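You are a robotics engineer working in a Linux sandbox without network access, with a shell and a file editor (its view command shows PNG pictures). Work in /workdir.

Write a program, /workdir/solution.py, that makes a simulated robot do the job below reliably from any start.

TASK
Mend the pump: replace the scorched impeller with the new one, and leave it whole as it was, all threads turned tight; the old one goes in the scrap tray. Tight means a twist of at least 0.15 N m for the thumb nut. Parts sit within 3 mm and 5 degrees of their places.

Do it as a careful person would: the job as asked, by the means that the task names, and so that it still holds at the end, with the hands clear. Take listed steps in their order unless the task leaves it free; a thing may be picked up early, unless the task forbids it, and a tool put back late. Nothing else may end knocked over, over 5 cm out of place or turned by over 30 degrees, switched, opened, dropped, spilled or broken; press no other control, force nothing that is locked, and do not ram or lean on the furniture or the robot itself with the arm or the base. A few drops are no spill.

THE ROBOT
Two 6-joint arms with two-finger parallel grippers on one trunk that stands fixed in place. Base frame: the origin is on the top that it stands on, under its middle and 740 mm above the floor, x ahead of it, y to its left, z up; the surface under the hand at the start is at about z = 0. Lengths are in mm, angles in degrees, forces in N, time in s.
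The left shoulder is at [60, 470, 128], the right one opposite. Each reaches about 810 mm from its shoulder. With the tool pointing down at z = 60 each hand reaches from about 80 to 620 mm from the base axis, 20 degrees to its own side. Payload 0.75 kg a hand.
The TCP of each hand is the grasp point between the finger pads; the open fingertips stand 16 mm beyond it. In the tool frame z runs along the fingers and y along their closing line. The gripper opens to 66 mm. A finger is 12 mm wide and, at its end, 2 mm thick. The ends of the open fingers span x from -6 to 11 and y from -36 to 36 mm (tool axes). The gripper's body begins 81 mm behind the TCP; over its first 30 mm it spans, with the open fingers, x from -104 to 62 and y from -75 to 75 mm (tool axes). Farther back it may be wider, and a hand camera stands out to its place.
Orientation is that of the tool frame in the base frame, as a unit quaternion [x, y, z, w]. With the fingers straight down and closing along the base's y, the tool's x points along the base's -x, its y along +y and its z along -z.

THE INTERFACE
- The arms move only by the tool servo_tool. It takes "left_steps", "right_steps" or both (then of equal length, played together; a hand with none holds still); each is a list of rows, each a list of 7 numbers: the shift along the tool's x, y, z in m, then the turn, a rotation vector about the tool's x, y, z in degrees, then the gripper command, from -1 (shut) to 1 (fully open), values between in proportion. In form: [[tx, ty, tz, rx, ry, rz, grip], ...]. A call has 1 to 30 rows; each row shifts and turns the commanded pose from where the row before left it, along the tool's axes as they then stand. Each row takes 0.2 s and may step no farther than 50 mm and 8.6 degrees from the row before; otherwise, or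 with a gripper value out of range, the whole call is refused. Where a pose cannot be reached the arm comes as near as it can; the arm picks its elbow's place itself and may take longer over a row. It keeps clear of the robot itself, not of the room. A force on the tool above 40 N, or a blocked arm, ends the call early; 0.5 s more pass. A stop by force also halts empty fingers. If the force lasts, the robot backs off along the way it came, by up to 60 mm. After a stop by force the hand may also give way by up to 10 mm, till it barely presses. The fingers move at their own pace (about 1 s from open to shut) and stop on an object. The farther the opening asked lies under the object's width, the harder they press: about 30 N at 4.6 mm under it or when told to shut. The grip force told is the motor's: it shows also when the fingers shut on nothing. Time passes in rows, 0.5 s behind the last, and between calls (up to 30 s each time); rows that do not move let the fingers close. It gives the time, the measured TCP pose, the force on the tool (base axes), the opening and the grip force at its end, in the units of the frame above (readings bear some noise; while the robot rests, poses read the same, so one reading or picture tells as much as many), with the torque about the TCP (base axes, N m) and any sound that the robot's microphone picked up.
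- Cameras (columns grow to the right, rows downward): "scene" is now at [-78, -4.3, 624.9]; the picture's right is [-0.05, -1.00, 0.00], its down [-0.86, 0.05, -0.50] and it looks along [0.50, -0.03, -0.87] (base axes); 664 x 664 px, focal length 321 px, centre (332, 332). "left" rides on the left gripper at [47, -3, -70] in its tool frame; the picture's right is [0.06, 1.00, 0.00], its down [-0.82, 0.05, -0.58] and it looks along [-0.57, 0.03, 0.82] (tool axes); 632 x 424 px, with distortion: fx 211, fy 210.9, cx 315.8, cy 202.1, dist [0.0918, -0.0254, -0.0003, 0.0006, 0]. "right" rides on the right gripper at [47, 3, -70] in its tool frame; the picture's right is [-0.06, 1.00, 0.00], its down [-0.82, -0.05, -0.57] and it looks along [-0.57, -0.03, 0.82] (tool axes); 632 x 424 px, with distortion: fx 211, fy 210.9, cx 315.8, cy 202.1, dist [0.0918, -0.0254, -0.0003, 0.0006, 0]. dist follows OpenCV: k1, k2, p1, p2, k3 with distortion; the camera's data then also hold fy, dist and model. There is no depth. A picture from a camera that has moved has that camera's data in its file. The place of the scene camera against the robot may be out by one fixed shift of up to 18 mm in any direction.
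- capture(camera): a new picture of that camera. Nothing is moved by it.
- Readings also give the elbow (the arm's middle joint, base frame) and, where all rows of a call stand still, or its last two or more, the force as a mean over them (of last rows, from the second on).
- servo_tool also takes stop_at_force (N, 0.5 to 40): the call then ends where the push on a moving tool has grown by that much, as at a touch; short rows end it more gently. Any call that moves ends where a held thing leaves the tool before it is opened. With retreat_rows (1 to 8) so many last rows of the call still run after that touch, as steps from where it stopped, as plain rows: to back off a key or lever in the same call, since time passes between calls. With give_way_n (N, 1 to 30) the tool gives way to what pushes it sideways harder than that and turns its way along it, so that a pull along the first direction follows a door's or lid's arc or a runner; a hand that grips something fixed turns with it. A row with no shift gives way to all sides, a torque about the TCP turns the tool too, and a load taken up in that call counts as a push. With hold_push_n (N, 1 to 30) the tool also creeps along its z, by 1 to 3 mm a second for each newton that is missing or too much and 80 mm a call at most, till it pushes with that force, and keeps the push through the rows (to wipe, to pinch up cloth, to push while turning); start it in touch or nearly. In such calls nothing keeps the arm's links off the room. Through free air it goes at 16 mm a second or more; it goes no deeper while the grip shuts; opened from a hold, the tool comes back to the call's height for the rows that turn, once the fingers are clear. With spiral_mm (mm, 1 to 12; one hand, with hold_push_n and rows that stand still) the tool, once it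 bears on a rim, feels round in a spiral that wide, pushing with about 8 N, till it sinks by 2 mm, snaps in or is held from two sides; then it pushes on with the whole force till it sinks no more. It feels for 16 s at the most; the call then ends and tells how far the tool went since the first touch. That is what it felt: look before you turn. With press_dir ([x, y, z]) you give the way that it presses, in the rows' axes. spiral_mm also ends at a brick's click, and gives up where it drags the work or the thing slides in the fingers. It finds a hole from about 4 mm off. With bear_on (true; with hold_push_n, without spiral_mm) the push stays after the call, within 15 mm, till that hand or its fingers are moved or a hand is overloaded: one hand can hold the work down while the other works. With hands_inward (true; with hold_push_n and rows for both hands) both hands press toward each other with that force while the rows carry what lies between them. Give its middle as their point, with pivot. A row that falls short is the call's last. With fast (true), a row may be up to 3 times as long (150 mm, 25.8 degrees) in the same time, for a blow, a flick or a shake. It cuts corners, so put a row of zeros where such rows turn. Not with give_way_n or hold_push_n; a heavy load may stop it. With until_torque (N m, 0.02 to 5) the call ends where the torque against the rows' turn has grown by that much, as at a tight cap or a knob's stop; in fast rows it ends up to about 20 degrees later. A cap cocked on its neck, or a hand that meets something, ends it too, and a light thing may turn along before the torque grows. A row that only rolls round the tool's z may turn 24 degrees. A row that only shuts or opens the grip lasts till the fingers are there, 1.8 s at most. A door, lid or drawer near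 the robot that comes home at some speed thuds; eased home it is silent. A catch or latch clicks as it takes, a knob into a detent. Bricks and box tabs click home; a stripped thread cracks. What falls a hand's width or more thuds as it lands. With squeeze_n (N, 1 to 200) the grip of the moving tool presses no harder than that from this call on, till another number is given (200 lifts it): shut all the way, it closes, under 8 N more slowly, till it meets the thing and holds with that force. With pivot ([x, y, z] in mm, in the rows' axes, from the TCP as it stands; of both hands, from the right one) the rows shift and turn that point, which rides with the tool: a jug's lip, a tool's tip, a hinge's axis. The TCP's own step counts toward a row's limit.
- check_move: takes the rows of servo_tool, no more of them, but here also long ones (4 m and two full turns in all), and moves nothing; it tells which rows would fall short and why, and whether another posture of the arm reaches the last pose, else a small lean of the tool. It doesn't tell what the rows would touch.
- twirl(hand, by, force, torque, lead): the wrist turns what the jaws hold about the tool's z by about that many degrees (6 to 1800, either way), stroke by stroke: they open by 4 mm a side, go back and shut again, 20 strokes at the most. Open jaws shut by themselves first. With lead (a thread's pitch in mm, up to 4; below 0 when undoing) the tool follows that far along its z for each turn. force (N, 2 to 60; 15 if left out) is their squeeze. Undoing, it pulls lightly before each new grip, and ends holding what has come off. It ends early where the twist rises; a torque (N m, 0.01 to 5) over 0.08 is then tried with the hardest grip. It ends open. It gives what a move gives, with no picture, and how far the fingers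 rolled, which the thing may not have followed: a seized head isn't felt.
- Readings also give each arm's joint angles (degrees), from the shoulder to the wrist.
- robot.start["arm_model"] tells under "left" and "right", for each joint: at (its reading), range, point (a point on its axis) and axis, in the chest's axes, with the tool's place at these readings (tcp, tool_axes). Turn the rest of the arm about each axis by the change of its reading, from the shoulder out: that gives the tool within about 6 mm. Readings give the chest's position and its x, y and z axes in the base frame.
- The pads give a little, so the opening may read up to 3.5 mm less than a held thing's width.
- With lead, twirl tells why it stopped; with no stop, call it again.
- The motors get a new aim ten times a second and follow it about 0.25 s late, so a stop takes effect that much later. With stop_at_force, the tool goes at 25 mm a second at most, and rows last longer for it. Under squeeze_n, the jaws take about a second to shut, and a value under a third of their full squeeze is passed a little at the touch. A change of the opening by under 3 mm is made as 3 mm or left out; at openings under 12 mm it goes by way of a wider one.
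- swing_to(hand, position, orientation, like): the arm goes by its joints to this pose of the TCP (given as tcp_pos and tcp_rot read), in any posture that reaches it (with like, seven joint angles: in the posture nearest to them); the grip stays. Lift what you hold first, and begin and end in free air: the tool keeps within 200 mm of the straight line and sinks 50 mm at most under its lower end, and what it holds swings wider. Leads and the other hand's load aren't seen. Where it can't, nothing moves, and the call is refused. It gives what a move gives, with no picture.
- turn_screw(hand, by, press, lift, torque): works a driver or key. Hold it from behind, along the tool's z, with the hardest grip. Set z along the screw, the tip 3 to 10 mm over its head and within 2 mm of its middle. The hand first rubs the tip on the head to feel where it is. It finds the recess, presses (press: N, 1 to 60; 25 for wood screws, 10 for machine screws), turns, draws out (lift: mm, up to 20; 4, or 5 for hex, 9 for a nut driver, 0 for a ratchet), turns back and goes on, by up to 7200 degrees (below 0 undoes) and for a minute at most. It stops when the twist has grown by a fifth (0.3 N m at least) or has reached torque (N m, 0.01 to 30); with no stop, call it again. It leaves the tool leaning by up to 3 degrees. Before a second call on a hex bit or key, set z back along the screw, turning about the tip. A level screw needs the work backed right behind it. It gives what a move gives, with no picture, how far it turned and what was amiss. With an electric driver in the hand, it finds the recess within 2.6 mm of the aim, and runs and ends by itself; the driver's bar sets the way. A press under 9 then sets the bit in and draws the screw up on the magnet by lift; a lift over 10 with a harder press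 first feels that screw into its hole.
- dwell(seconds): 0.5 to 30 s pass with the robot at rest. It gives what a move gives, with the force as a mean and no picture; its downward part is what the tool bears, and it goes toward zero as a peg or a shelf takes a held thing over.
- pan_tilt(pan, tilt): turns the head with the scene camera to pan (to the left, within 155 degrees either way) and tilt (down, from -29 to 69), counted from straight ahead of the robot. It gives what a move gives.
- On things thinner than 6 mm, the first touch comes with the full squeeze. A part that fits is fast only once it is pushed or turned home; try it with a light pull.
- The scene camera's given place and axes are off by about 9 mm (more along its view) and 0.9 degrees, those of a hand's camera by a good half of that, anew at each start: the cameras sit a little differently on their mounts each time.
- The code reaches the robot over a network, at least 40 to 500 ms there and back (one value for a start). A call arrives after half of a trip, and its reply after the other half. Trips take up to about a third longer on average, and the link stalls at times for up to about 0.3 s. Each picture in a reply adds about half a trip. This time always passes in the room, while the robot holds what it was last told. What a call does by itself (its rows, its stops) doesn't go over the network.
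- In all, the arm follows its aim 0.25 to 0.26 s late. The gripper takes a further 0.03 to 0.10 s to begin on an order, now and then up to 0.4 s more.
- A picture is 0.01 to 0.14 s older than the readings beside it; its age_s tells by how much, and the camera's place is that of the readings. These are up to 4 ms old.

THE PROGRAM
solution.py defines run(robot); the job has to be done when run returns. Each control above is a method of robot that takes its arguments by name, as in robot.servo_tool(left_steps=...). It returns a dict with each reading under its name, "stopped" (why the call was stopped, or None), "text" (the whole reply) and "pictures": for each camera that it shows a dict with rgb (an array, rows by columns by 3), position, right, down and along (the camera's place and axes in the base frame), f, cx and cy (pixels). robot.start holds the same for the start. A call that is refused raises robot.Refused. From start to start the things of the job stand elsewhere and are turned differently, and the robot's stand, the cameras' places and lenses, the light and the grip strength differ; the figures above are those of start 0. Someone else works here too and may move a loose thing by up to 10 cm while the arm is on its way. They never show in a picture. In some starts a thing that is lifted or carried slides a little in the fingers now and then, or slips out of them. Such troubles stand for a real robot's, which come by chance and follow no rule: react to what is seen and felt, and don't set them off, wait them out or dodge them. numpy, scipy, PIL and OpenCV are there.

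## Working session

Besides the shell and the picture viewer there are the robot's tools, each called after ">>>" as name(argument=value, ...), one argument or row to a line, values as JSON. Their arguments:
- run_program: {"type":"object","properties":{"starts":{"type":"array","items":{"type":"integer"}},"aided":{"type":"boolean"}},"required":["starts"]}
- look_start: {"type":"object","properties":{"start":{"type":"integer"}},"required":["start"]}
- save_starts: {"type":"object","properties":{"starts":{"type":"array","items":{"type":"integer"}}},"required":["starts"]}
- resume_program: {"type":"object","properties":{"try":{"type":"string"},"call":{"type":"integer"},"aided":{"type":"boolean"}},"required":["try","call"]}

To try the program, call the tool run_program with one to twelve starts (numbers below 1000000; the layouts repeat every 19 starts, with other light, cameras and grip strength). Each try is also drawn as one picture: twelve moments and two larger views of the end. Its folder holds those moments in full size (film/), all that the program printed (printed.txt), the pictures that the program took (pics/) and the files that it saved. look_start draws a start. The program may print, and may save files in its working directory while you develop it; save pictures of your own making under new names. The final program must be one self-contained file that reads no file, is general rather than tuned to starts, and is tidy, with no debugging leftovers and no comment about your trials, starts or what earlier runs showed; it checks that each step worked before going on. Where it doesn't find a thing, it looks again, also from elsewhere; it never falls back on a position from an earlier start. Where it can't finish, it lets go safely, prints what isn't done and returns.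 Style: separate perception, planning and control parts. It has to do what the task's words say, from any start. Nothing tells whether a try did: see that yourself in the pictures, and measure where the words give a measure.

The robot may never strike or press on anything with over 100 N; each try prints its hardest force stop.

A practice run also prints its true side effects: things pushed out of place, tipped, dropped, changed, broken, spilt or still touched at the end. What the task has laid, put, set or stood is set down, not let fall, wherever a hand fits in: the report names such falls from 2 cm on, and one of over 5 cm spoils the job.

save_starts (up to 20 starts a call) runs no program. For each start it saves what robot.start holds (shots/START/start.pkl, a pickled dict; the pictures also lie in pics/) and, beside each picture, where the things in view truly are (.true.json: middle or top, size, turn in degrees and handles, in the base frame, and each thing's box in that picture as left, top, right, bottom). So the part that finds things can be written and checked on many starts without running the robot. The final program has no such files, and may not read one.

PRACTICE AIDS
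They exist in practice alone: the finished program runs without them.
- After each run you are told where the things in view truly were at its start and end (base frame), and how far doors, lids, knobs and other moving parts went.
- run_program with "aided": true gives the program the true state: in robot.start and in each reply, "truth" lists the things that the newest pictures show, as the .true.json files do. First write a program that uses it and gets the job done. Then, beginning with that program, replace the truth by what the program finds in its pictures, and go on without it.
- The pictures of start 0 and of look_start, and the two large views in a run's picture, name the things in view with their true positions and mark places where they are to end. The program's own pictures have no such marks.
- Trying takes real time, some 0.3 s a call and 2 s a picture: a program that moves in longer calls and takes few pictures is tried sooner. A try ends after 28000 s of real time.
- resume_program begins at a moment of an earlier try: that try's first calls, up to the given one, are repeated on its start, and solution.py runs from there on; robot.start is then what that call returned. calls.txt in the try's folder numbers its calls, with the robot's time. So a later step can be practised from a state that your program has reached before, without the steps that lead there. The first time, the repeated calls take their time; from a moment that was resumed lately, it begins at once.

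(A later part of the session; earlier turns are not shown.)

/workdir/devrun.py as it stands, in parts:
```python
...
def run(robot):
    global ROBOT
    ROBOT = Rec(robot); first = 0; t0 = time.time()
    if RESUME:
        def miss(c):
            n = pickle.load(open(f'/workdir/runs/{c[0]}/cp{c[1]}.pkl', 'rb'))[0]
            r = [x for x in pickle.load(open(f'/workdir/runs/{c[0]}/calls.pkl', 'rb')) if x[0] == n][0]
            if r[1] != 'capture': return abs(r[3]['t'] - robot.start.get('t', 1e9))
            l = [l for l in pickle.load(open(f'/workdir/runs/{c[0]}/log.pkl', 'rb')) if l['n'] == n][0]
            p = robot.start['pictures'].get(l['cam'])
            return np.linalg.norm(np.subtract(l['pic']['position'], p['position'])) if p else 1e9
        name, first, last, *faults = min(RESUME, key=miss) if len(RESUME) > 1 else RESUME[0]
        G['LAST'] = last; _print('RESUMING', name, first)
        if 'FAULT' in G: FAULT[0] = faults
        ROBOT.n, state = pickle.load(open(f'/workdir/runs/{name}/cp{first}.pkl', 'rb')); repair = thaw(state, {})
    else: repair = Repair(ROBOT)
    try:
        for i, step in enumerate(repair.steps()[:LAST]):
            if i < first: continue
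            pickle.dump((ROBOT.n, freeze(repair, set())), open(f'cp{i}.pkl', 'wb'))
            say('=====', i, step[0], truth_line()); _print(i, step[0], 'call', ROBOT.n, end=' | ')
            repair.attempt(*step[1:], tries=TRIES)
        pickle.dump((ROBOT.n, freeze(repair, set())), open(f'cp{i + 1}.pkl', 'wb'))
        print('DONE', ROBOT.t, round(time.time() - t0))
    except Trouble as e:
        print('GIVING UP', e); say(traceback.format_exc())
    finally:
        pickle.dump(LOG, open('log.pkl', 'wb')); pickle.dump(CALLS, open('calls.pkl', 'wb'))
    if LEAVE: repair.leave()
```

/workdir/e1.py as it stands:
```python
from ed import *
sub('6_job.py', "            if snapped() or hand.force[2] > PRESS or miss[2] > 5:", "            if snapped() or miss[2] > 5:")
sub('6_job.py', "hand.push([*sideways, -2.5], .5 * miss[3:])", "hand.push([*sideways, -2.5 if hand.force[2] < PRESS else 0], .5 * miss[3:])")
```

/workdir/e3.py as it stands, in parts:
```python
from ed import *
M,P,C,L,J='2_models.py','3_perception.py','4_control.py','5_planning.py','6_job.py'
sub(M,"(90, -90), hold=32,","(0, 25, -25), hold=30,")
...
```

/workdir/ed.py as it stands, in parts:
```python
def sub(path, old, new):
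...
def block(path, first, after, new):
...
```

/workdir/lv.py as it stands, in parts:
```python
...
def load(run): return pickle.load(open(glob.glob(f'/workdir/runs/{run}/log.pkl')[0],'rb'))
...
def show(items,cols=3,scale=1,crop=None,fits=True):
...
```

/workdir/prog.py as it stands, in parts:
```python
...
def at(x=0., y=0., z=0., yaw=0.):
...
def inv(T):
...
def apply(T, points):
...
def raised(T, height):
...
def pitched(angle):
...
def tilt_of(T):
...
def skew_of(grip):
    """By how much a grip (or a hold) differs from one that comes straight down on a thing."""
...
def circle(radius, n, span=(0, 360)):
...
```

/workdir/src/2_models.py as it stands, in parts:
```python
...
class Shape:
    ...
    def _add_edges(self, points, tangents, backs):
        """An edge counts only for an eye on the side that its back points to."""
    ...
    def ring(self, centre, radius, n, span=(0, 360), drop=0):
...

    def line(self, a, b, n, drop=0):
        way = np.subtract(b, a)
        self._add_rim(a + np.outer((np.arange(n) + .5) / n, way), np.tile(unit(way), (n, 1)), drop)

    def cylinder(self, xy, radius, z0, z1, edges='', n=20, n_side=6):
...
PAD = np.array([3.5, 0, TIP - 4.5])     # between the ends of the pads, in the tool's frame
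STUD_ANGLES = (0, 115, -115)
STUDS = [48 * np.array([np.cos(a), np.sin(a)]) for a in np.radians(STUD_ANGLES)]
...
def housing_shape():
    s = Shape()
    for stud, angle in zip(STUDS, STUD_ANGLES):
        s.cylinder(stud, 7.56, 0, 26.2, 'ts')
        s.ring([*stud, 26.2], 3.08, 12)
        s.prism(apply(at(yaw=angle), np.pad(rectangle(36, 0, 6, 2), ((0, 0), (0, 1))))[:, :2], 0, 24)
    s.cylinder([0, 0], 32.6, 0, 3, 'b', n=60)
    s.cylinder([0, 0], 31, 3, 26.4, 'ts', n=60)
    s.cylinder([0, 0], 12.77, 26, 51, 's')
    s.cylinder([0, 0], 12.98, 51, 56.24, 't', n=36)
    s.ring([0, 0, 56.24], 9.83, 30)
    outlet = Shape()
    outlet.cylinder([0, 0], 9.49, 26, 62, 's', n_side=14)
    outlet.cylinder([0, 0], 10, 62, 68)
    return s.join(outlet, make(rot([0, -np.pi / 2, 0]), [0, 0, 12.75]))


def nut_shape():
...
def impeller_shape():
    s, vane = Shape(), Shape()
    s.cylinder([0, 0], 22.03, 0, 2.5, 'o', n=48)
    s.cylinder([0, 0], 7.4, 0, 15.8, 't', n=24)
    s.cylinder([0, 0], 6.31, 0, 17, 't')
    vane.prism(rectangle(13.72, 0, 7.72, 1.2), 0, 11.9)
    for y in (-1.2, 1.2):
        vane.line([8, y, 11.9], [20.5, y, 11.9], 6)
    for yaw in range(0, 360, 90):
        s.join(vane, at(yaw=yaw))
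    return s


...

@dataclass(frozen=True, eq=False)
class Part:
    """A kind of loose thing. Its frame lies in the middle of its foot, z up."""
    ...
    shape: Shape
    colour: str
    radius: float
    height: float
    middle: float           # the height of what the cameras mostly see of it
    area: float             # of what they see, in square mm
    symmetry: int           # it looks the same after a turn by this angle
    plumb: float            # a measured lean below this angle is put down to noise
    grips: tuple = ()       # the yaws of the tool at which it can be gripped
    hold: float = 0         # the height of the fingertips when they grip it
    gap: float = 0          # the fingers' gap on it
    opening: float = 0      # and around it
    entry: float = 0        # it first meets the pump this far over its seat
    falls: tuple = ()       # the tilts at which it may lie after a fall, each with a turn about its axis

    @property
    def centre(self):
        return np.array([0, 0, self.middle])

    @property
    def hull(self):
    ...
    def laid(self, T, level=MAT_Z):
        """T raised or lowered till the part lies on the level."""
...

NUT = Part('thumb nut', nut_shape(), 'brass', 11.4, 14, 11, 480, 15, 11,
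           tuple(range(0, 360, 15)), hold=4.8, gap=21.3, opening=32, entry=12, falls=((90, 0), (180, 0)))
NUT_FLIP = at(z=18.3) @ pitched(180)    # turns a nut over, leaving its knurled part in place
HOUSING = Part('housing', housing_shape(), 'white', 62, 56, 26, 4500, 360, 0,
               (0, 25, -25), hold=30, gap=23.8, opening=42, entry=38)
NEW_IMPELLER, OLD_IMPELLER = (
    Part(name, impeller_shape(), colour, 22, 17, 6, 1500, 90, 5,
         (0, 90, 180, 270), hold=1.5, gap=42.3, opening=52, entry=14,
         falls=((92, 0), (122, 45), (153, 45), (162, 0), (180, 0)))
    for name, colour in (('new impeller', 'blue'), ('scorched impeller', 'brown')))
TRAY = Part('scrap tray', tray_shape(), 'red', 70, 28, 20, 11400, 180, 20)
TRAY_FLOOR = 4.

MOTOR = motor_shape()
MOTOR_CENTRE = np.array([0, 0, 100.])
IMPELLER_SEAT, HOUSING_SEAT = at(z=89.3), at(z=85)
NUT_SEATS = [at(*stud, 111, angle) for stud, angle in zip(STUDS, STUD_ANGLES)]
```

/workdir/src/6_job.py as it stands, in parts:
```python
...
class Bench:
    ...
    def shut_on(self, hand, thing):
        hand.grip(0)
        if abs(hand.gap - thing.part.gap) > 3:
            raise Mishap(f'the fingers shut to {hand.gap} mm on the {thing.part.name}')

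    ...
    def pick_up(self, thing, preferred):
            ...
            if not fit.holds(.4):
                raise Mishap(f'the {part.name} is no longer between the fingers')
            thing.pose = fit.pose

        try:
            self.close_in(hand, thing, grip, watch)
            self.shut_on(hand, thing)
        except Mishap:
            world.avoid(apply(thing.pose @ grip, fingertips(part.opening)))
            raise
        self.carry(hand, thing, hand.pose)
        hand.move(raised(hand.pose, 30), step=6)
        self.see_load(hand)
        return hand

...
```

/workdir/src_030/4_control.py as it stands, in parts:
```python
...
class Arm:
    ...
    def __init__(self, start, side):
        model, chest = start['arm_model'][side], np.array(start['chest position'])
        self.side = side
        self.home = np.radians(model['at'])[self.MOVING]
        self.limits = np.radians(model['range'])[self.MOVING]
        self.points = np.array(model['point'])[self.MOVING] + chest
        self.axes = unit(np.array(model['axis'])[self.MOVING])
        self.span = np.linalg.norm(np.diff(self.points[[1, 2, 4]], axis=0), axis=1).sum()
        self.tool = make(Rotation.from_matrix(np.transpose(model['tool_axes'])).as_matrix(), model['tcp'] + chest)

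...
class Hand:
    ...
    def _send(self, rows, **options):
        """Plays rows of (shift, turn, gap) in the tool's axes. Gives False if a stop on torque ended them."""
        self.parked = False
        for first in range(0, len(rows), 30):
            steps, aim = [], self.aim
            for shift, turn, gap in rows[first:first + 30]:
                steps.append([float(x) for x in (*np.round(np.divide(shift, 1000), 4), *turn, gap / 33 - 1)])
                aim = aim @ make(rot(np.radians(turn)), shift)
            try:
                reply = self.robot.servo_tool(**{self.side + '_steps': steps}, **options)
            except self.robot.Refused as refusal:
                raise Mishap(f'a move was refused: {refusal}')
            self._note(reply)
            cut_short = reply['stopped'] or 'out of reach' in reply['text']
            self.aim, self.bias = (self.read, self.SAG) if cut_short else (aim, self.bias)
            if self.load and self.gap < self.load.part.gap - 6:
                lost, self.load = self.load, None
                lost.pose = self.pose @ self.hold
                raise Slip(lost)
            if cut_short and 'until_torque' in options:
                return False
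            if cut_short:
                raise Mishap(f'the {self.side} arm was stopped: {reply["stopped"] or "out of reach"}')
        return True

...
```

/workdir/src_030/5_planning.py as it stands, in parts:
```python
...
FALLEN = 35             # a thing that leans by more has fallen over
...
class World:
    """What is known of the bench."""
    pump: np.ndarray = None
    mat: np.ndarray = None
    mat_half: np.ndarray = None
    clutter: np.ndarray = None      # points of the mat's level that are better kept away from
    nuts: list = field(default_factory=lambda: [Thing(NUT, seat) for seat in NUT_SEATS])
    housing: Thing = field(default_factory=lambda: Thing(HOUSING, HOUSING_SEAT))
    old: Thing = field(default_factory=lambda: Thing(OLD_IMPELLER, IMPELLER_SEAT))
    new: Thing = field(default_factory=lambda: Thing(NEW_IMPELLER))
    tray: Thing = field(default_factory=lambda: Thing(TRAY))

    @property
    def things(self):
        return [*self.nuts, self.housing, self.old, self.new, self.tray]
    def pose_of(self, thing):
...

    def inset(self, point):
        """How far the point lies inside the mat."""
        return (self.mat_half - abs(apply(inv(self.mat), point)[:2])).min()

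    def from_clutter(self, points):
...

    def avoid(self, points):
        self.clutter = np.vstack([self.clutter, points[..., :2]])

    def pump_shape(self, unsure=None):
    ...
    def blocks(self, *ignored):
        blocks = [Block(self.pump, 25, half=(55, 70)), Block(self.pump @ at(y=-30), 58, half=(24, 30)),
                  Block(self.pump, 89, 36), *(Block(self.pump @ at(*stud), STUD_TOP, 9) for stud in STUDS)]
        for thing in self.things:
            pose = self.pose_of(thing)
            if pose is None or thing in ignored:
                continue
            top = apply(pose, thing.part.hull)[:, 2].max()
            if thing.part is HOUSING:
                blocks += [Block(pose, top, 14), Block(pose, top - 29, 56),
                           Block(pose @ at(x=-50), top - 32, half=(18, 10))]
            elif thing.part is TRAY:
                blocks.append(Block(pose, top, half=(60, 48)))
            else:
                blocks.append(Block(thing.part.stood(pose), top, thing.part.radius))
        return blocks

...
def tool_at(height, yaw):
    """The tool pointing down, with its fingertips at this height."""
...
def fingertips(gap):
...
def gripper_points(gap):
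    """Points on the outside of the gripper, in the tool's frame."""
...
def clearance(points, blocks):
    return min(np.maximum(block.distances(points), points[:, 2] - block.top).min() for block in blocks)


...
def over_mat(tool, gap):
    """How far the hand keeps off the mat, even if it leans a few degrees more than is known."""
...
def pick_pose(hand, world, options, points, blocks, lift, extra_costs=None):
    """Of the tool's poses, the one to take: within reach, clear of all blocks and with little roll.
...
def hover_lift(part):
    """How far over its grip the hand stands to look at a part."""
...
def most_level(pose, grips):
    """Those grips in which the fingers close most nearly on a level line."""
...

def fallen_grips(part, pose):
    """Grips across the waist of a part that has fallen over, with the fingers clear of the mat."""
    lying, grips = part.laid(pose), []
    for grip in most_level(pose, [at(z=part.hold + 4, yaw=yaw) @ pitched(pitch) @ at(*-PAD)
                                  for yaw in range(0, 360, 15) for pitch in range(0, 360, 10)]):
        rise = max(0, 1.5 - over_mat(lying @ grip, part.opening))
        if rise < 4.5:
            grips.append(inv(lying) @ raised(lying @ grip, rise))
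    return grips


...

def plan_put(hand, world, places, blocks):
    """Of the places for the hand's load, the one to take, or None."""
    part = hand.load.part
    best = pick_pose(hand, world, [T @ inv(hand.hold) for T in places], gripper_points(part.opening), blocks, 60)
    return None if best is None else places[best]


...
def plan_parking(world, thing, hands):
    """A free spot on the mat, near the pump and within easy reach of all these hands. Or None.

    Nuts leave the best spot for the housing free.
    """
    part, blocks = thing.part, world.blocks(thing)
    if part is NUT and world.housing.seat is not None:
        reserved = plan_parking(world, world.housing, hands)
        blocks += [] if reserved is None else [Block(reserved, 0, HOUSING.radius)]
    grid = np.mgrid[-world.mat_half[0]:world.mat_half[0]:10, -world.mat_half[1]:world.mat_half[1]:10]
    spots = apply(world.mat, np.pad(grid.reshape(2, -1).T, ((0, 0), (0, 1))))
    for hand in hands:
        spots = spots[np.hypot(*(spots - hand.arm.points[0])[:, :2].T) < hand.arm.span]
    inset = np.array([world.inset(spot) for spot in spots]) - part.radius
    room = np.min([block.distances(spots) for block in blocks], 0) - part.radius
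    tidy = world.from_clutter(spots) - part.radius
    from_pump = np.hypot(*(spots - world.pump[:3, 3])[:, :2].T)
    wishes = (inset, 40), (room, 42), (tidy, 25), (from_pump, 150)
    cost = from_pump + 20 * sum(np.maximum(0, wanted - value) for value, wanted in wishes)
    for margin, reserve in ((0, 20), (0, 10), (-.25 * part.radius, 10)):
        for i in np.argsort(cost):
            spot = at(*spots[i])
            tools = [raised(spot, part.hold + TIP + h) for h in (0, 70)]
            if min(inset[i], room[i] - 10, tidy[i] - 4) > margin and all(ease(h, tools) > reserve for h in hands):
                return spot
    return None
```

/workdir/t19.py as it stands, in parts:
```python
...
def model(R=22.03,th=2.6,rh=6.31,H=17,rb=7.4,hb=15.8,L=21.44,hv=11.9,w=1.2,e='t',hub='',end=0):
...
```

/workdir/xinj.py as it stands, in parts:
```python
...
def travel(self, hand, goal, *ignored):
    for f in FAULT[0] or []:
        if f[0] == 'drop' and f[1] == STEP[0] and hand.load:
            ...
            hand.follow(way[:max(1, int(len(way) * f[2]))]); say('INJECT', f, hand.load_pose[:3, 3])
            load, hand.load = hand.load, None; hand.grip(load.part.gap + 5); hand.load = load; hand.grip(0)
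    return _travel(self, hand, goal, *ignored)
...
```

```bash
cd /workdir; rm -rf src_036; cp -r src src_036; cat > e4.py <<'EOF'
from ed import *
# ---- models
sub('2_models.py', '''    def line(self, a, b, n, drop=0):''', '''    def sole(self, xy, radius, n):
        """A ring on the underside, which counts only from below."""
        spokes = circle(1, n)
        self._add_edges([*xy, 0] + radius * spokes, np.cross([0, 0, 1], spokes), np.tile([0, 0, -1], (n, 1)))

    def line(self, a, b, n, drop=0):''')
sub('2_models.py', '''        s.ring([*stud, 26.2], 3.08, 12)
''', '''        s.ring([*stud, 26.2], 3.08, 12)
        s.sole(stud, 7.56, 20)
''')
sub('2_models.py', '''    s.cylinder([0, 0], 32.6, 0, 3, 'b', n=60)
''', '''    s.cylinder([0, 0], 32.6, 0, 3, 'b', n=60)
    s.sole([0, 0], 28.3, 50)
''')
sub('2_models.py', '''    s.cylinder([0, 0], 22.03, 0, 2.5, 'o', n=48)
''', '''    s.cylinder([0, 0], 22.03, 0, 2.5, 'o', n=48)
    s.sole([0, 0], 22.03, 48)
    s.sole([0, 0], 3.2, 12)
''')
sub('2_models.py', '''@dataclass(frozen=True, eq=False)
class Part:''', '''def grips_about(middle, yaws=range(0, 360, 15), pitches=(*range(-150, 151, 10), 180)):
    """Poses of the tool with this point between the ends of its pads. At a pitch of 180 it comes from above."""
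    return [at(*middle, yaw) @ pitched(pitch) @ at(*-PAD) for yaw in yaws for pitch in pitches]


def lug_grips(stud, angle):
    """Grips on a lug of the housing, from outside."""
    grips = grips_about([*stud, 13], [angle], range(-130, 1, 10))
    return grips + [grip @ at(*PAD, 180) @ at(*-PAD) for grip in grips]


@dataclass(frozen=True, eq=False)
class Part:''')
sub('2_models.py', '''    grips: tuple = ()       # the yaws of the tool at which it can be gripped
    hold: float = 0         # the height of the fingertips when they grip it
    gap: float = 0          # the fingers' gap on it
    opening: float = 0      # and around it
''', '''    yaws: tuple = ()        # of the tool, when it grips the part from above
    hold: float = 0         # the height of the fingertips then
    handles: tuple = ()     # for each place where it can be gripped at a slant, those grips
    gaps: tuple = ()        # the gaps at which the fingers stop on it
    opening: float = 0      # their gap around it
''')
block('2_models.py', "NUT = Part('thumb nut'", "TRAY = Part", '''NUT = Part('thumb nut', nut_shape(), 'brass', 11.4, 14, 11, 480, 15, 11,
           tuple(range(0, 360, 15)), hold=4.8, handles=(grips_about([0, 0, 8.8]),),
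           gaps=(21.3,), opening=32, entry=12, falls=((90, 0), (180, 0)))
NUT_FLIP = at(z=18.3) @ pitched(180)    # turns a nut over, leaving its knurled part in place
HOUSING = Part('housing', housing_shape(), 'white', 62, 56, 26, 4500, 360, 0,
               (0, 25, -25), hold=30,
               handles=(grips_about([0, 0, 38], pitches=(110, 120, 130, 140, 150, 180, 210, 220, 230, 240, 250)),
                        *map(lug_grips, STUDS, STUD_ANGLES)),
               gaps=(23.8, 13.4), opening=42, entry=38,
               falls=((180, 0), *((tilt, way * spin) for way in (1, -1)
                                  for tilt, spin in ((141, 142), (124, 57.5), (145, 112), (90, 57.5), (90, 133)))))
NEW_IMPELLER, OLD_IMPELLER = (
    Part(name, impeller_shape(), colour, 22, 17, 6, 1500, 90, 5,
         (0, 90, 180, 270), hold=1.5, handles=(grips_about([0, 0, 5.5]),), gaps=(42.3,), opening=52, entry=14,
         falls=((92, 0), (122, 45), (153, 45), (162, 0), (180, 0)))
    for name, colour in (('new impeller', 'blue'), ('scorched impeller', 'brown')))
''')
# ---- control
sub('4_control.py', '''        self.points = np.array(model['point'])''', '''        self.limits[4, 0] = np.radians(15)      # the wrist stays bent, away from its singular posture
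        self.points = np.array(model['point'])''')
sub('4_control.py', 'self.gap < self.load.part.gap - 6', 'self.gap < min(self.load.part.gaps) - 6')
# ---- planning
sub('5_planning.py', '''    nuts: list =''', '''    snags: list = field(default_factory=list)       # where the fingertips were in grips that failed
    nuts: list =''')
sub('5_planning.py', '''    def inset(self, point):
        """How far the point lies inside the mat."""
        return (self.mat_half - abs(apply(inv(self.mat), point)[:2])).min()
''', '''    def inset(self, points):
        """How far the points lie inside the mat."""
        return (self.mat_half - abs(apply(inv(self.mat), points)[..., :2])).min(-1)
''')
sub('5_planning.py', '''    def avoid(self, points):
        self.clutter = np.vstack([self.clutter, points[..., :2]])
''', '''    def avoid(self, point):
        self.clutter = np.vstack([self.clutter, point[:2]])
''')
sub('5_planning.py', "if thing.part is HOUSING:\n                blocks +=", "if thing.part is HOUSING and tilt_of(pose) < FALLEN:\n                blocks +=")
sub('5_planning.py', '''    return min(np.maximum(block.distances(points), points[:, 2] - block.top).min() for block in blocks)
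''', '''    return min((np.maximum(block.distances(points), points[:, 2] - block.top).min() for block in blocks),
               default=np.inf)
''')
block('5_planning.py', 'def fallen_grips', 'def plan_put', '''def slanted_grips(part, pose):
    """Grips from all sides, for a part that has fallen over or is hemmed in, with the fingers clear of the mat."""
    lying, grips = part.laid(pose), []
    for handle in part.handles:
        for grip in most_level(pose, handle):
            rise = max(0, 1.5 - over_mat(lying @ grip, part.opening))
            if rise < 4.5:
                grips.append(inv(lying) @ raised(lying @ grip, rise))
    return grips


def grip_cost(part, grip):
    """Grips from straight above are best; on the housing with the camera over the outlet, where two studs show."""
    return 4 * skew_of(grip) + (400 * (1 + np.cos(np.arctan2(grip[1, 0], grip[0, 0]))) if part is HOUSING else 0)


def snag_cost(world, pose, tips):
    """The risk that the fingertips, on their way round a thing at pose, come down on something higher."""
    room = world.from_clutter(tips) if world.inset(pose[:3, 3]) > 0 else -world.inset(tips)
    distances = [room.min(), *(np.linalg.norm(tips - snag, axis=1).min() for snag in world.snags)]
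    return 10 * sum(max(0, 18 - distance) for distance in distances)


def plan_grip(hand, world, thing):
    """The tool's pose in the thing's frame for gripping it, or None."""
    part, pose, loose = thing.part, world.pose_of(thing), thing.seat is None
    points, blocks = gripper_points(part.opening), world.blocks(thing) if loose else []
    grips = most_level(pose, [tool_at(part.hold, yaw) for yaw in part.yaws]) if tilt_of(pose) < FALLEN else []
    if not any(clearance(apply(pose @ grip, points), blocks) > 12 for grip in grips):
        grips += slanted_grips(part, pose)
    costs = [grip_cost(part, grip) + loose * snag_cost(world, pose, apply(pose @ grip, fingertips(part.opening)))
             for grip in grips]
    best = pick_pose(hand, world, [pose @ grip for grip in grips], points, blocks, hover_lift(part), costs)
    return None if best is None else grips[best]


''')
sub('5_planning.py', "np.array([world.inset(spot) for spot in spots]) - part.radius", "world.inset(spots) - part.radius")
# ---- job
sub('6_job.py', "if abs(hand.gap - thing.part.gap) > 3:", "if all(abs(hand.gap - gap) > 3 for gap in thing.part.gaps):")
sub('6_job.py', "world.avoid(apply(thing.pose @ grip, fingertips(part.opening)))", "world.snags.extend(apply(thing.pose @ grip, fingertips(part.opening)))")
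EOF
python e4.py; sed -i 's/load.part.gap + 5/self_gap + 5/; s/load, hand.load = hand.load, None; hand.grip/self_gap = hand.gap; load, hand.load = hand.load, None; hand.grip/' xinj.py
sed -i "s/repair = thaw(state, {})/repair = thaw(state, {}); repair.world.__dict__.setdefault('snags', [])\n        for h in repair.hands: h.arm.limits[4, 0] = np.radians(15)/" devrun.py
./mk.sh; cat t22.py; cat replay2.py | head -40; cat lv.py; cat tt.py; grep -n "fallen_grips\|\.gap\b" t3[0-6].py | head
```

```text
# offline find_part on all logged spot pictures
import lv,glob,os,sys,numpy as np,prog as P,time
np.set_printoptions(precision=2,suppress=True,linewidth=200)
PARTS={p.name:p for p in (P.NUT,P.HOUSING,P.NEW_IMPELLER,P.OLD_IMPELLER,P.TRAY)}
for d in sorted(sum((glob.glob('runs/'+a) for a in sys.argv[1:]),[])):
    run=os.path.basename(d);L=lv.load(run);n=0;t0=time.time()
    for i,l in enumerate(L):
        fs=[f for f in l['fits'] if f['kind']=='find']
        if not fs or l['cam']=='scene': continue
        part=PARTS[fs[0]['name']];v=lv.getview(l)
        if l['hold'] is not None: continue
        ts=[t for t in l['truth'] if t['name'].endswith(part.name) and 'centre' in t and t['centre'][2]<80]
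        for t in ts:
            c=np.array(t['centre'],float)
            if not v.shows(v.project(c)[None],25)[0] or v.depth(c)>200: continue
            pl=[T for T in P.colour_places(v,part) if P.apart(T,P.at(*c))<35]
            if not pl: print(run,i,part.name,'no colour place',c,round(v.depth(c)));continue
            f=P.find_part(v,part,min(pl,key=lambda T:P.apart(T,P.at(*c))));n+=1
            if not f.holds(.6) or abs(P.tilt_of(f.pose)-t['tilt'])>7 or t['tilt']>35:
                print(run,i,part.name,'share %.2f %d'%(f.share,f.count),'tilt %.0f'%P.tilt_of(f.pose),'axis',f.pose[:3,2],'true',t['tilt'],P.apply(f.pose,[0,0,part.height/2])-c,'depth',round(v.depth(c)),'col %.2f'%P.colour_share(v,part,f.pose),flush=True)
    print(run,n,'finds',round(time.time()-t0),'s',flush=True)
from replay import *
import cv2
from mont import mont
ims=[]
for run in sys.argv[1:]:
    L=lv.load(run);b=state(run,7);h=b.worker;w=b.world
    idx=[i for i,l in enumerate(L) if 'fit_housing>insert' in l['where']][:9]
    h.load=w.housing;w.housing.pose=None;print(run,h.side)
    for k,i in enumerate(idx):
        l=L[i];h.q=l['q'];h.read=h.arm.pose(h.q);h.gap=l['gap']
        if k==0: h.correct(l['pose']);h.hold=l['hold']
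        def look(l=l):
            v=View(lv.pic(l));v.pose=h.pose@h.mount;v.hide_fingers(h.pose,h.gap);return v
        h.look=look
        v=b.see_pump(h,leeway=40 if k==0 else 0)
        t={x['name']:x for x in l['truth']};m=t.get('pump motor');hs=t['pump housing']
        M=at(*m['centre'][:2],0,m['yaw']+90)
        true=apply(inv(M),hs['centre'])+[.7,0,0]
        est=apply(inv(w.pump)@h.load_pose,[-6.2,0,28.1])
        print(i,round(est[2]-28.1),est-true,'turn',np.degrees(rotvec(h.turn)),'shift',h.shift)
        if k in (1,6):
            _,p,n=outline(v,w.pump_shape(),w.pump);o,st=edges_near(v,p,n,1.5);hit=abs(o).min(1)<.8
            im=np.clip((v.image[:,:,::-1]/255)**.5*255,0,255).astype(np.uint8)[0:220,170:470];im=cv2.resize(im,None,fx=3,fy=3,interpolation=cv2.INTER_CUBIC)
            for q,g in zip(p,hit): q=(q-[170,0]+.5)*3-.5;cv2.circle(im,(int(q[0]*16),int(q[1]*16)),20,(0,255,0) if g else (0,0,255),-1,cv2.LINE_AA,4)
            ims.append(im)
mont(ims,'v/a.png',2)
import pickle,sys,glob,cv2,numpy as np,argparse
from mont import mont
def load(run): return pickle.load(open(glob.glob(f'/workdir/runs/{run}/log.pkl')[0],'rb'))
def pic(l):
    p=dict(l['pic']);p['rgb']=cv2.imdecode(p['rgb'],1);return p
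def getview(l):
    import prog
    v=prog.View(pic(l))
    if 'pose' in l: v.pose=l['pose']@l['mount'];v.hide_fingers(l['pose'],l['gap'])
    return v
def show(items,cols=3,scale=1,crop=None,fits=True):
    ims=[]
    for name,l in items:
        im=pic(l)['rgb'][:,:,::-1].copy();o=np.zeros(2)
        if crop: im=im[crop[1]:crop[3],crop[0]:crop[2]];o=np.array(crop[:2])
        im=cv2.resize(im,None,fx=scale,fy=scale,interpolation=cv2.INTER_CUBIC if scale>1 else cv2.INTER_AREA)
        txt=''
        for f,col in zip(l['fits'][-3:] if fits else [],[(0,0,255),(255,0,255),(0,255,255)]):
            for p in f['pix']:
                q=(p-o+.5)*scale-.5;cv2.circle(im,(int(q[0]*16),int(q[1]*16)),14,col,-1,cv2.LINE_AA,4)
            txt+=f" {f['share']:.2f}"
        cv2.putText(im,f"{name} {l['where'][-40:]}{txt}",(3,14),0,.45,(0,255,255),1);ims.append(im)
    mont(ims,'/workdir/v/a.png',cols)
if __name__=='__main__':
    a=argparse.ArgumentParser();a.add_argument('i',nargs='+');a.add_argument('-c',type=int,default=3);a.add_argument('-s',type=float,default=1);a.add_argument('-r',type=int,nargs=4);a.add_argument('-n',action='store_true')
    a=a.parse_args();items=[]
    for x in a.i:
        if '_' in x: L=load(x);run=x
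        else: items.append((run[-3:]+':'+x,L[int(x)]))
    show(items,a.c,a.s,a.r,not a.n)
import lv,sys
L=lv.load(sys.argv[1])
for i in sys.argv[3:]:
    l=L[int(i)];print(i,l['n'],[(t['name'][-8:],t['centre'],t['yaw'],t['tilt'],t.get('foot_top_z')) for t in l['truth'] or [] if any(k in t['name'] for k in sys.argv[2].split(',')) and 'centre' in t])
```

```bash
cd /workdir; (timeout 560 python t22.py 036_start70 036_start74 > o1.txt 2>&1 &) ; timeout 560 python t22.py 036_start76 036_start73 > o2.txt 2>&1; sleep 20; cat o1.txt o2.txt | cut -c1-200
```

```text
036_start70 160 housing share 0.80 131 tilt 141 axis [ 0.6   0.2  -0.78] true 141 [ 2.64 -0.68  3.44] depth 182 col 0.74
036_start70 175 housing share 0.82 186 tilt 141 axis [ 0.59  0.2  -0.78] true 141 [ 1.89 -1.37  2.78] depth 199 col 0.74
036_start70 178 housing share 0.84 218 tilt 141 axis [ 0.6   0.2  -0.78] true 141 [ 2.21 -1.08  3.07] depth 199 col 0.70
036_start70 12 finds 19 s
036_start74 87 scorched impeller share 0.94 81 tilt 139 axis [ 0.46  0.48 -0.75] true 138 [ 2.18  9.41 -1.1 ] depth 193 col 0.88
036_start74 88 scorched impeller share 0.96 51 tilt 140 axis [ 0.47  0.43 -0.77] true 138 [ 3.2  10.62  2.02] depth 180 col 0.82
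036_start74 89 scorched impeller no colour place [265. -65.  21.] 129
036_start74 91 scorched impeller share 0.94 81 tilt 138 axis [ 0.46  0.49 -0.74] true 138 [ 2.39  8.98 -0.42] depth 194 col 0.88
036_start74 92 scorched impeller no colour place [265. -65.  21.] 124
036_start74 94 scorched impeller share 0.92 79 tilt 138 axis [ 0.46  0.49 -0.74] true 138 [ 2.28  9.09 -0.57] depth 193 col 0.88
036_start74 95 scorched impeller share 0.93 79 tilt 139 axis [ 0.45  0.48 -0.75] true 138 [ 2.41  8.77 -1.07] depth 194 col 0.89
036_start74 96 scorched impeller share 0.94 79 tilt 139 axis [ 0.46  0.47 -0.75] true 138 [ 1.89  8.37 -0.29] depth 133 col 0.91
036_start74 103 scorched impeller share 0.93 80 tilt 141 axis [ 0.39  0.5  -0.78] true 141 [ 2.49 11.1  -1.89] depth 181 col 0.87
036_start74 104 scorched impeller no colour place [271. -75.  22.] 124
036_start74 106 scorched impeller share 0.93 79 tilt 141 axis [ 0.39  0.5  -0.78] true 141 [ 2.4  10.63 -1.65] depth 188 col 0.86
036_start74 107 scorched impeller no colour place [271. -75.  22.] 125
036_start74 108 scorched impeller no colour place [271. -75.  22.] 122
036_start74 110 scorched impeller share 0.93 79 tilt 141 axis [ 0.38  0.5  -0.78] true 141 [ 2.62 10.97 -2.05] depth 188 col 0.88
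036_start74 111 scorched impeller no colour place [271. -75.  22.] 125
036_start74 112 scorched impeller no colour place [271. -75.  22.] 124
036_start74 113 scorched impeller no colour place [271. -75.  22.] 122
036_start74 116 scorched impeller share 0.95 81 tilt 141 axis [ 0.38  0.5  -0.78] true 141 [ 2.85 10.66 -1.99] depth 190 col 0.88
036_start74 117 scorched impeller no colour place [271. -75.  22.] 129
036_start74 122 scorched impeller share 0.93 79 tilt 141 axis [ 0.39  0.5  -0.77] true 141 [ 2.62 10.46 -1.21] depth 190 col 0.87
036_start74 123 scorched impeller no colour place [271. -75.  22.] 129
036_start74 127 scorched impeller share 0.92 78 tilt 141 axis [ 0.38  0.5  -0.78] true 141 [ 2.63 10.42 -2.12] depth 190 col 0.88
036_start74 128 scorched impeller no colour place [271. -75.  22.] 127
036_start74 129 scorched impeller no colour place [271. -75.  22.] 118
036_start74 130 scorched impeller no colour place [271. -75.  22.] 123
036_start74 21 finds 20 s
036_start73 12 finds 8 s
036_start76 68 housing share 0.35 103 tilt 27 axis [-0.34 -0.3   0.89] true 141 [-14.97   8.95   8.11] depth 173 col 0.74
036_start76 73 housing share 0.84 123 tilt 141 axis [ 0.53  0.34 -0.78] true 141 [3.2  0.99 3.28] depth 182 col 0.51
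036_start76 76 housing share 0.82 185 tilt 141 axis [ 0.53  0.34 -0.78] true 141 [3.1  1.23 3.23] depth 195 col 0.63
036_start76 84 housing share 0.51 90 tilt 120 axis [ 0.44  0.75 -0.5 ] true 141 [-13.87  -4.49 -11.63] depth 188 col 0.39
036_start76 87 housing share 0.38 109 tilt 1 axis [ 0.02 -0.    1.  ] true 141 [15.29  1.39 10.64] depth 156 col 0.51
036_start76 91 housing share 0.86 124 tilt 141 axis [ 0.53  0.34 -0.78] true 141 [2.74 2.41 3.25] depth 181 col 0.68
036_start76 93 housing share 0.79 160 tilt 141 axis [ 0.53  0.35 -0.78] true 141 [3.93 6.21 2.37] depth 190 col 0.44
036_start76 96 housing share 0.78 150 tilt 141 axis [ 0.52  0.34 -0.78] true 141 [-2.69  0.68  3.08] depth 195 col 0.81
036_start76 101 housing share 0.46 111 tilt 139 axis [ 0.56  0.34 -0.75] true 141 [ 9.4   5.46 -0.05] depth 158 col 0.49
036_start76 105 housing share 0.85 122 tilt 141 axis [ 0.53  0.34 -0.78] true 141 [2.07 2.53 3.67] depth 181 col 0.55
036_start76 107 housing share 0.77 157 tilt 141 axis [ 0.53  0.35 -0.78] true 141 [3.66 5.84 2.13] depth 189 col 0.42
036_start76 113 housing share 0.82 196 tilt 142 axis [ 0.53  0.3  -0.79] true 141 [ 2.19 -4.63  4.17] depth 170 col 0.63
036_start76 117 housing share 0.81 118 tilt 141 axis [ 0.53  0.34 -0.78] true 141 [2.27 2.77 3.07] depth 181 col 0.53
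036_start76 119 housing share 0.38 92 tilt 6 axis [ 0.1  -0.02  0.99] true 141 [  2.39 -12.63   2.5 ] depth 189 col 0.30
036_start76 122 housing share 0.80 153 tilt 141 axis [ 0.52  0.34 -0.78] true 141 [-2.82  0.34  3.31] depth 195 col 0.84
036_start76 127 housing no colour place [265. 206.  38.] 169
036_start76 131 housing share 0.84 122 tilt 141 axis [ 0.53  0.34 -0.78] true 141 [2.46 2.42 3.12] depth 180 col 0.58
036_start76 133 housing share 0.52 102 tilt 142 axis [ 0.52  0.34 -0.79] true 141 [2.87 6.72 2.73] depth 189 col 0.39
036_start76 135 housing no colour place [265. 206.  38.] 156
036_start76 139 housing share 0.86 125 tilt 141 axis [ 0.53  0.34 -0.78] true 141 [2.29 2.78 3.04] depth 181 col 0.59
036_start76 141 housing share 0.40 94 tilt 6 axis [ 0.11 -0.02  0.99] true 141 [  1.39 -11.93   2.43] depth 188 col 0.34
036_start76 143 housing no colour place [265. 206.  38.] 155
036_start76 147 housing share 0.83 123 tilt 141 axis [ 0.53  0.34 -0.78] true 141 [2.39 2.62 3.51] depth 180 col 0.60
036_start76 149 housing share 0.77 156 tilt 141 axis [ 0.53  0.35 -0.78] true 141 [4.2  5.62 2.37] depth 189 col 0.48
036_start76 151 housing no colour place [265. 206.  38.] 156
036_start76 155 housing share 0.84 123 tilt 141 axis [ 0.53  0.34 -0.78] true 141 [2.39 2.33 3.11] depth 180 col 0.64
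036_start76 157 housing share 0.44 72 tilt 91 axis [ 0.98 -0.2  -0.02] true 141 [-2.99  4.9  21.71] depth 189 col 0.37
036_start76 163 housing share 0.85 202 tilt 142 axis [ 0.53  0.3  -0.79] true 141 [ 2.38 -4.6   4.48] depth 171 col 0.63
036_start76 167 housing share 0.85 121 tilt 141 axis [ 0.53  0.34 -0.78] true 141 [2.3  2.53 3.28] depth 180 col 0.55
036_start76 169 housing share 0.78 158 tilt 141 axis [ 0.53  0.35 -0.78] true 141 [3.97 6.33 2.12] depth 189 col 0.44
036_start76 172 housing share 0.78 147 tilt 141 axis [ 0.53  0.34 -0.78] true 141 [-2.87  0.53  3.36] depth 194 col 0.76
036_start76 177 housing share 0.88 205 tilt 141 axis [ 0.53  0.32 -0.78] true 141 [3.32 0.35 3.67] depth 169 col 0.69
036_start76 181 housing share 0.85 123 tilt 141 axis [ 0.53  0.34 -0.78] true 141 [2.16 2.54 3.45] depth 181 col 0.61
036_start76 183 housing share 0.43 101 tilt 6 axis [ 0.1  -0.02  0.99] true 141 [  2.28 -13.27   1.55] depth 189 col 0.34
036_start76 186 housing share 0.77 154 tilt 142 axis [ 0.52  0.33 -0.78] true 141 [-2.96 -0.24  3.18] depth 196 col 0.83
036_start76 191 housing no colour place [265. 206.  38.] 170
036_start76 195 housing share 0.86 124 tilt 141 axis [ 0.53  0.34 -0.78] true 141 [2.26 2.22 3.29] depth 181 col 0.53
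036_start76 197 housing share 0.75 153 tilt 141 axis [ 0.53  0.35 -0.78] true 141 [4.09 5.91 2.6 ] depth 189 col 0.47
036_start76 199 housing no colour place [265. 206.  38.] 155
036_start76 203 housing share 0.83 120 tilt 141 axis [ 0.53  0.34 -0.78] true 141 [2.32 2.48 3.11] depth 180 col 0.66
036_start76 204 housing no colour place [265. 206.  38.] 164
036_start76 208 housing share 0.85 127 tilt 141 axis [ 0.53  0.34 -0.78] true 141 [2.13 2.97 3.31] depth 181 col 0.55
036_start76 209 housing no colour place [265. 206.  38.] 165
036_start76 213 housing share 0.85 121 tilt 141 axis [ 0.53  0.34 -0.78] true 141 [2.49 2.32 3.27] depth 180 col 0.57
036_start76 214 housing no colour place [265. 206.  38.] 164
036_start76 218 housing share 0.84 122 tilt 141 axis [ 0.53  0.34 -0.78] true 141 [1.79 2.34 3.54] depth 181 col 0.58
036_start76 219 housing no colour place [265. 206.  38.] 165
036_start76 223 housing share 0.84 123 tilt 141 axis [ 0.53  0.34 -0.78] true 141 [2.39 2.89 3.51] depth 181 col 0.59
036_start76 224 housing no colour place [265. 206.  38.] 164
036_start76 228 housing share 0.82 116 tilt 141 axis [ 0.53  0.34 -0.78] true 141 [1.98 2.55 3.13] depth 179 col 0.50
036_start76 229 housing no colour place [265. 206.  38.] 164
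036_start76 233 housing share 0.83 119 tilt 141 axis [ 0.53  0.34 -0.78] true 141 [2.89 2.24 3.17] depth 180 col 0.56
036_start76 234 housing no colour place [265. 206.  38.] 165
036_start76 238 housing share 0.84 125 tilt 141 axis [ 0.53  0.34 -0.78] true 141 [2.54 2.27 3.61] depth 181 col 0.51
036_start76 239 housing no colour place [265. 206.  38.] 164
036_start76 243 housing share 0.82 121 tilt 141 axis [ 0.53  0.34 -0.78] true 141 [2.07 2.67 3.09] depth 181 col 0.59
036_start76 244 housing no colour place [265. 206.  38.] 165
036_start76 248 housing share 0.84 121 tilt 141 axis [ 0.53  0.34 -0.78] true 141 [2.38 2.62 3.15] depth 180 col 0.51
036_start76 249 housing no colour place [265. 206.  38.] 164
036_start76 253 housing share 0.84 122 tilt 141 axis [ 0.53  0.34 -0.78] true 141 [2.44 2.41 3.39] depth 181 col 0.50
036_start76 254 housing no colour place [265. 206.  38.] 164
036_start76 258 housing share 0.85 124 tilt 141 axis [ 0.53  0.34 -0.78] true 141 [2.01 2.62 3.41] depth 181 col 0.51
036_start76 259 housing no colour place [265. 206.  38.] 166
036_start76 263 housing share 0.85 121 tilt 141 axis [ 0.53  0.34 -0.78] true 141 [2.23 2.6  3.16] depth 180 col 0.57
036_start76 264 housing no colour place [265. 206.  38.] 165
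036_start76 268 housing share 0.85 123 tilt 141 axis [ 0.53  0.34 -0.78] true 141 [2.44 2.55 2.87] depth 179 col 0.58
036_start76 269 housing no colour place [265. 206.  38.] 165
036_start76 273 housing share 0.83 120 tilt 141 axis [ 0.53  0.34 -0.78] true 141 [2.3  2.6  3.11] depth 180 col 0.55
036_start76 274 housing no colour place [265. 206.  38.] 165
036_start76 278 housing share 0.83 119 tilt 141 axis [ 0.53  0.33 -0.78] true 141 [2.31 2.33 3.12] depth 180 col 0.57
036_start76 279 housing no colour place [265. 206.  38.] 165
036_start76 283 housing share 0.84 120 tilt 141 axis [ 0.53  0.34 -0.78] true 141 [2.24 2.55 3.49] depth 180 col 0.52
036_start76 284 housing no colour place [265. 206.  38.] 165
036_start76 288 housing share 0.83 121 tilt 141 axis [ 0.53  0.34 -0.78] true 141 [2.31 2.48 3.45] depth 180 col 0.57
036_start76 289 housing no colour place [265. 206.  38.] 164
036_start76 293 housing share 0.84 120 tilt 141 axis [ 0.53  0.34 -0.78] true 141 [2.32 2.56 3.5 ] depth 180 col 0.53
036_start76 294 housing no colour place [265. 206.  38.] 165
036_start76 298 housing share 0.84 122 tilt 141 axis [ 0.53  0.34 -0.78] true 141 [2.34 2.73 3.43] depth 181 col 0.57
036_start76 299 housing no colour place [265. 206.  38.] 164
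036_start76 303 housing share 0.84 125 tilt 141 axis [ 0.53  0.34 -0.78] true 141 [2.16 2.85 3.53] depth 181 col 0.65
036_start76 304 housing no colour place [265. 206.  38.] 165
036_start76 308 housing share 0.86 125 tilt 141 axis [ 0.53  0.34 -0.78] true 141 [2.27 2.6  3.45] depth 181 col 0.52
036_start76 309 housing no colour place [265. 206.  38.] 165
036_start76 313 housing share 0.87 127 tilt 141 axis [ 0.53  0.33 -0.78] true 141 [2.46 2.2  3.12] depth 180 col 0.71
036_start76 314 housing no colour place [265. 206.  38.] 164
036_start76 318 housing share 0.86 124 tilt 141 axis [ 0.53  0.34 -0.78] true 141 [2.17 2.52 3.47] depth 180 col 0.65
036_start76 319 housing no colour place [265. 206.  38.] 165
036_start76 323 housing share 0.86 125 tilt 141 axis [ 0.53  0.34 -0.78] true 141 [2.2  2.95 3.39] depth 180 col 0.59
036_start76 324 housing no colour place [265. 206.  38.] 165
036_start76 328 housing share 0.85 123 tilt 141 axis [ 0.53  0.34 -0.78] true 141 [1.95 2.61 3.48] depth 180 col 0.66
036_start76 329 housing no colour place [265. 206.  38.] 165
036_start76 333 housing share 0.84 121 tilt 141 axis [ 0.53  0.34 -0.78] true 141 [2.41 2.5  3.26] depth 180 col 0.59
036_start76 334 housing no colour place [265. 206.  38.] 166
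036_start76 338 housing share 0.84 124 tilt 141 axis [ 0.53  0.34 -0.78] true 141 [2.57 2.47 3.35] depth 181 col 0.52
036_start76 339 housing no colour place [265. 206.  38.] 164
036_start76 343 housing share 0.84 124 tilt 141 axis [ 0.53  0.34 -0.78] true 141 [2.24 2.73 3.05] depth 181 col 0.59
036_start76 66 finds 191 s
```

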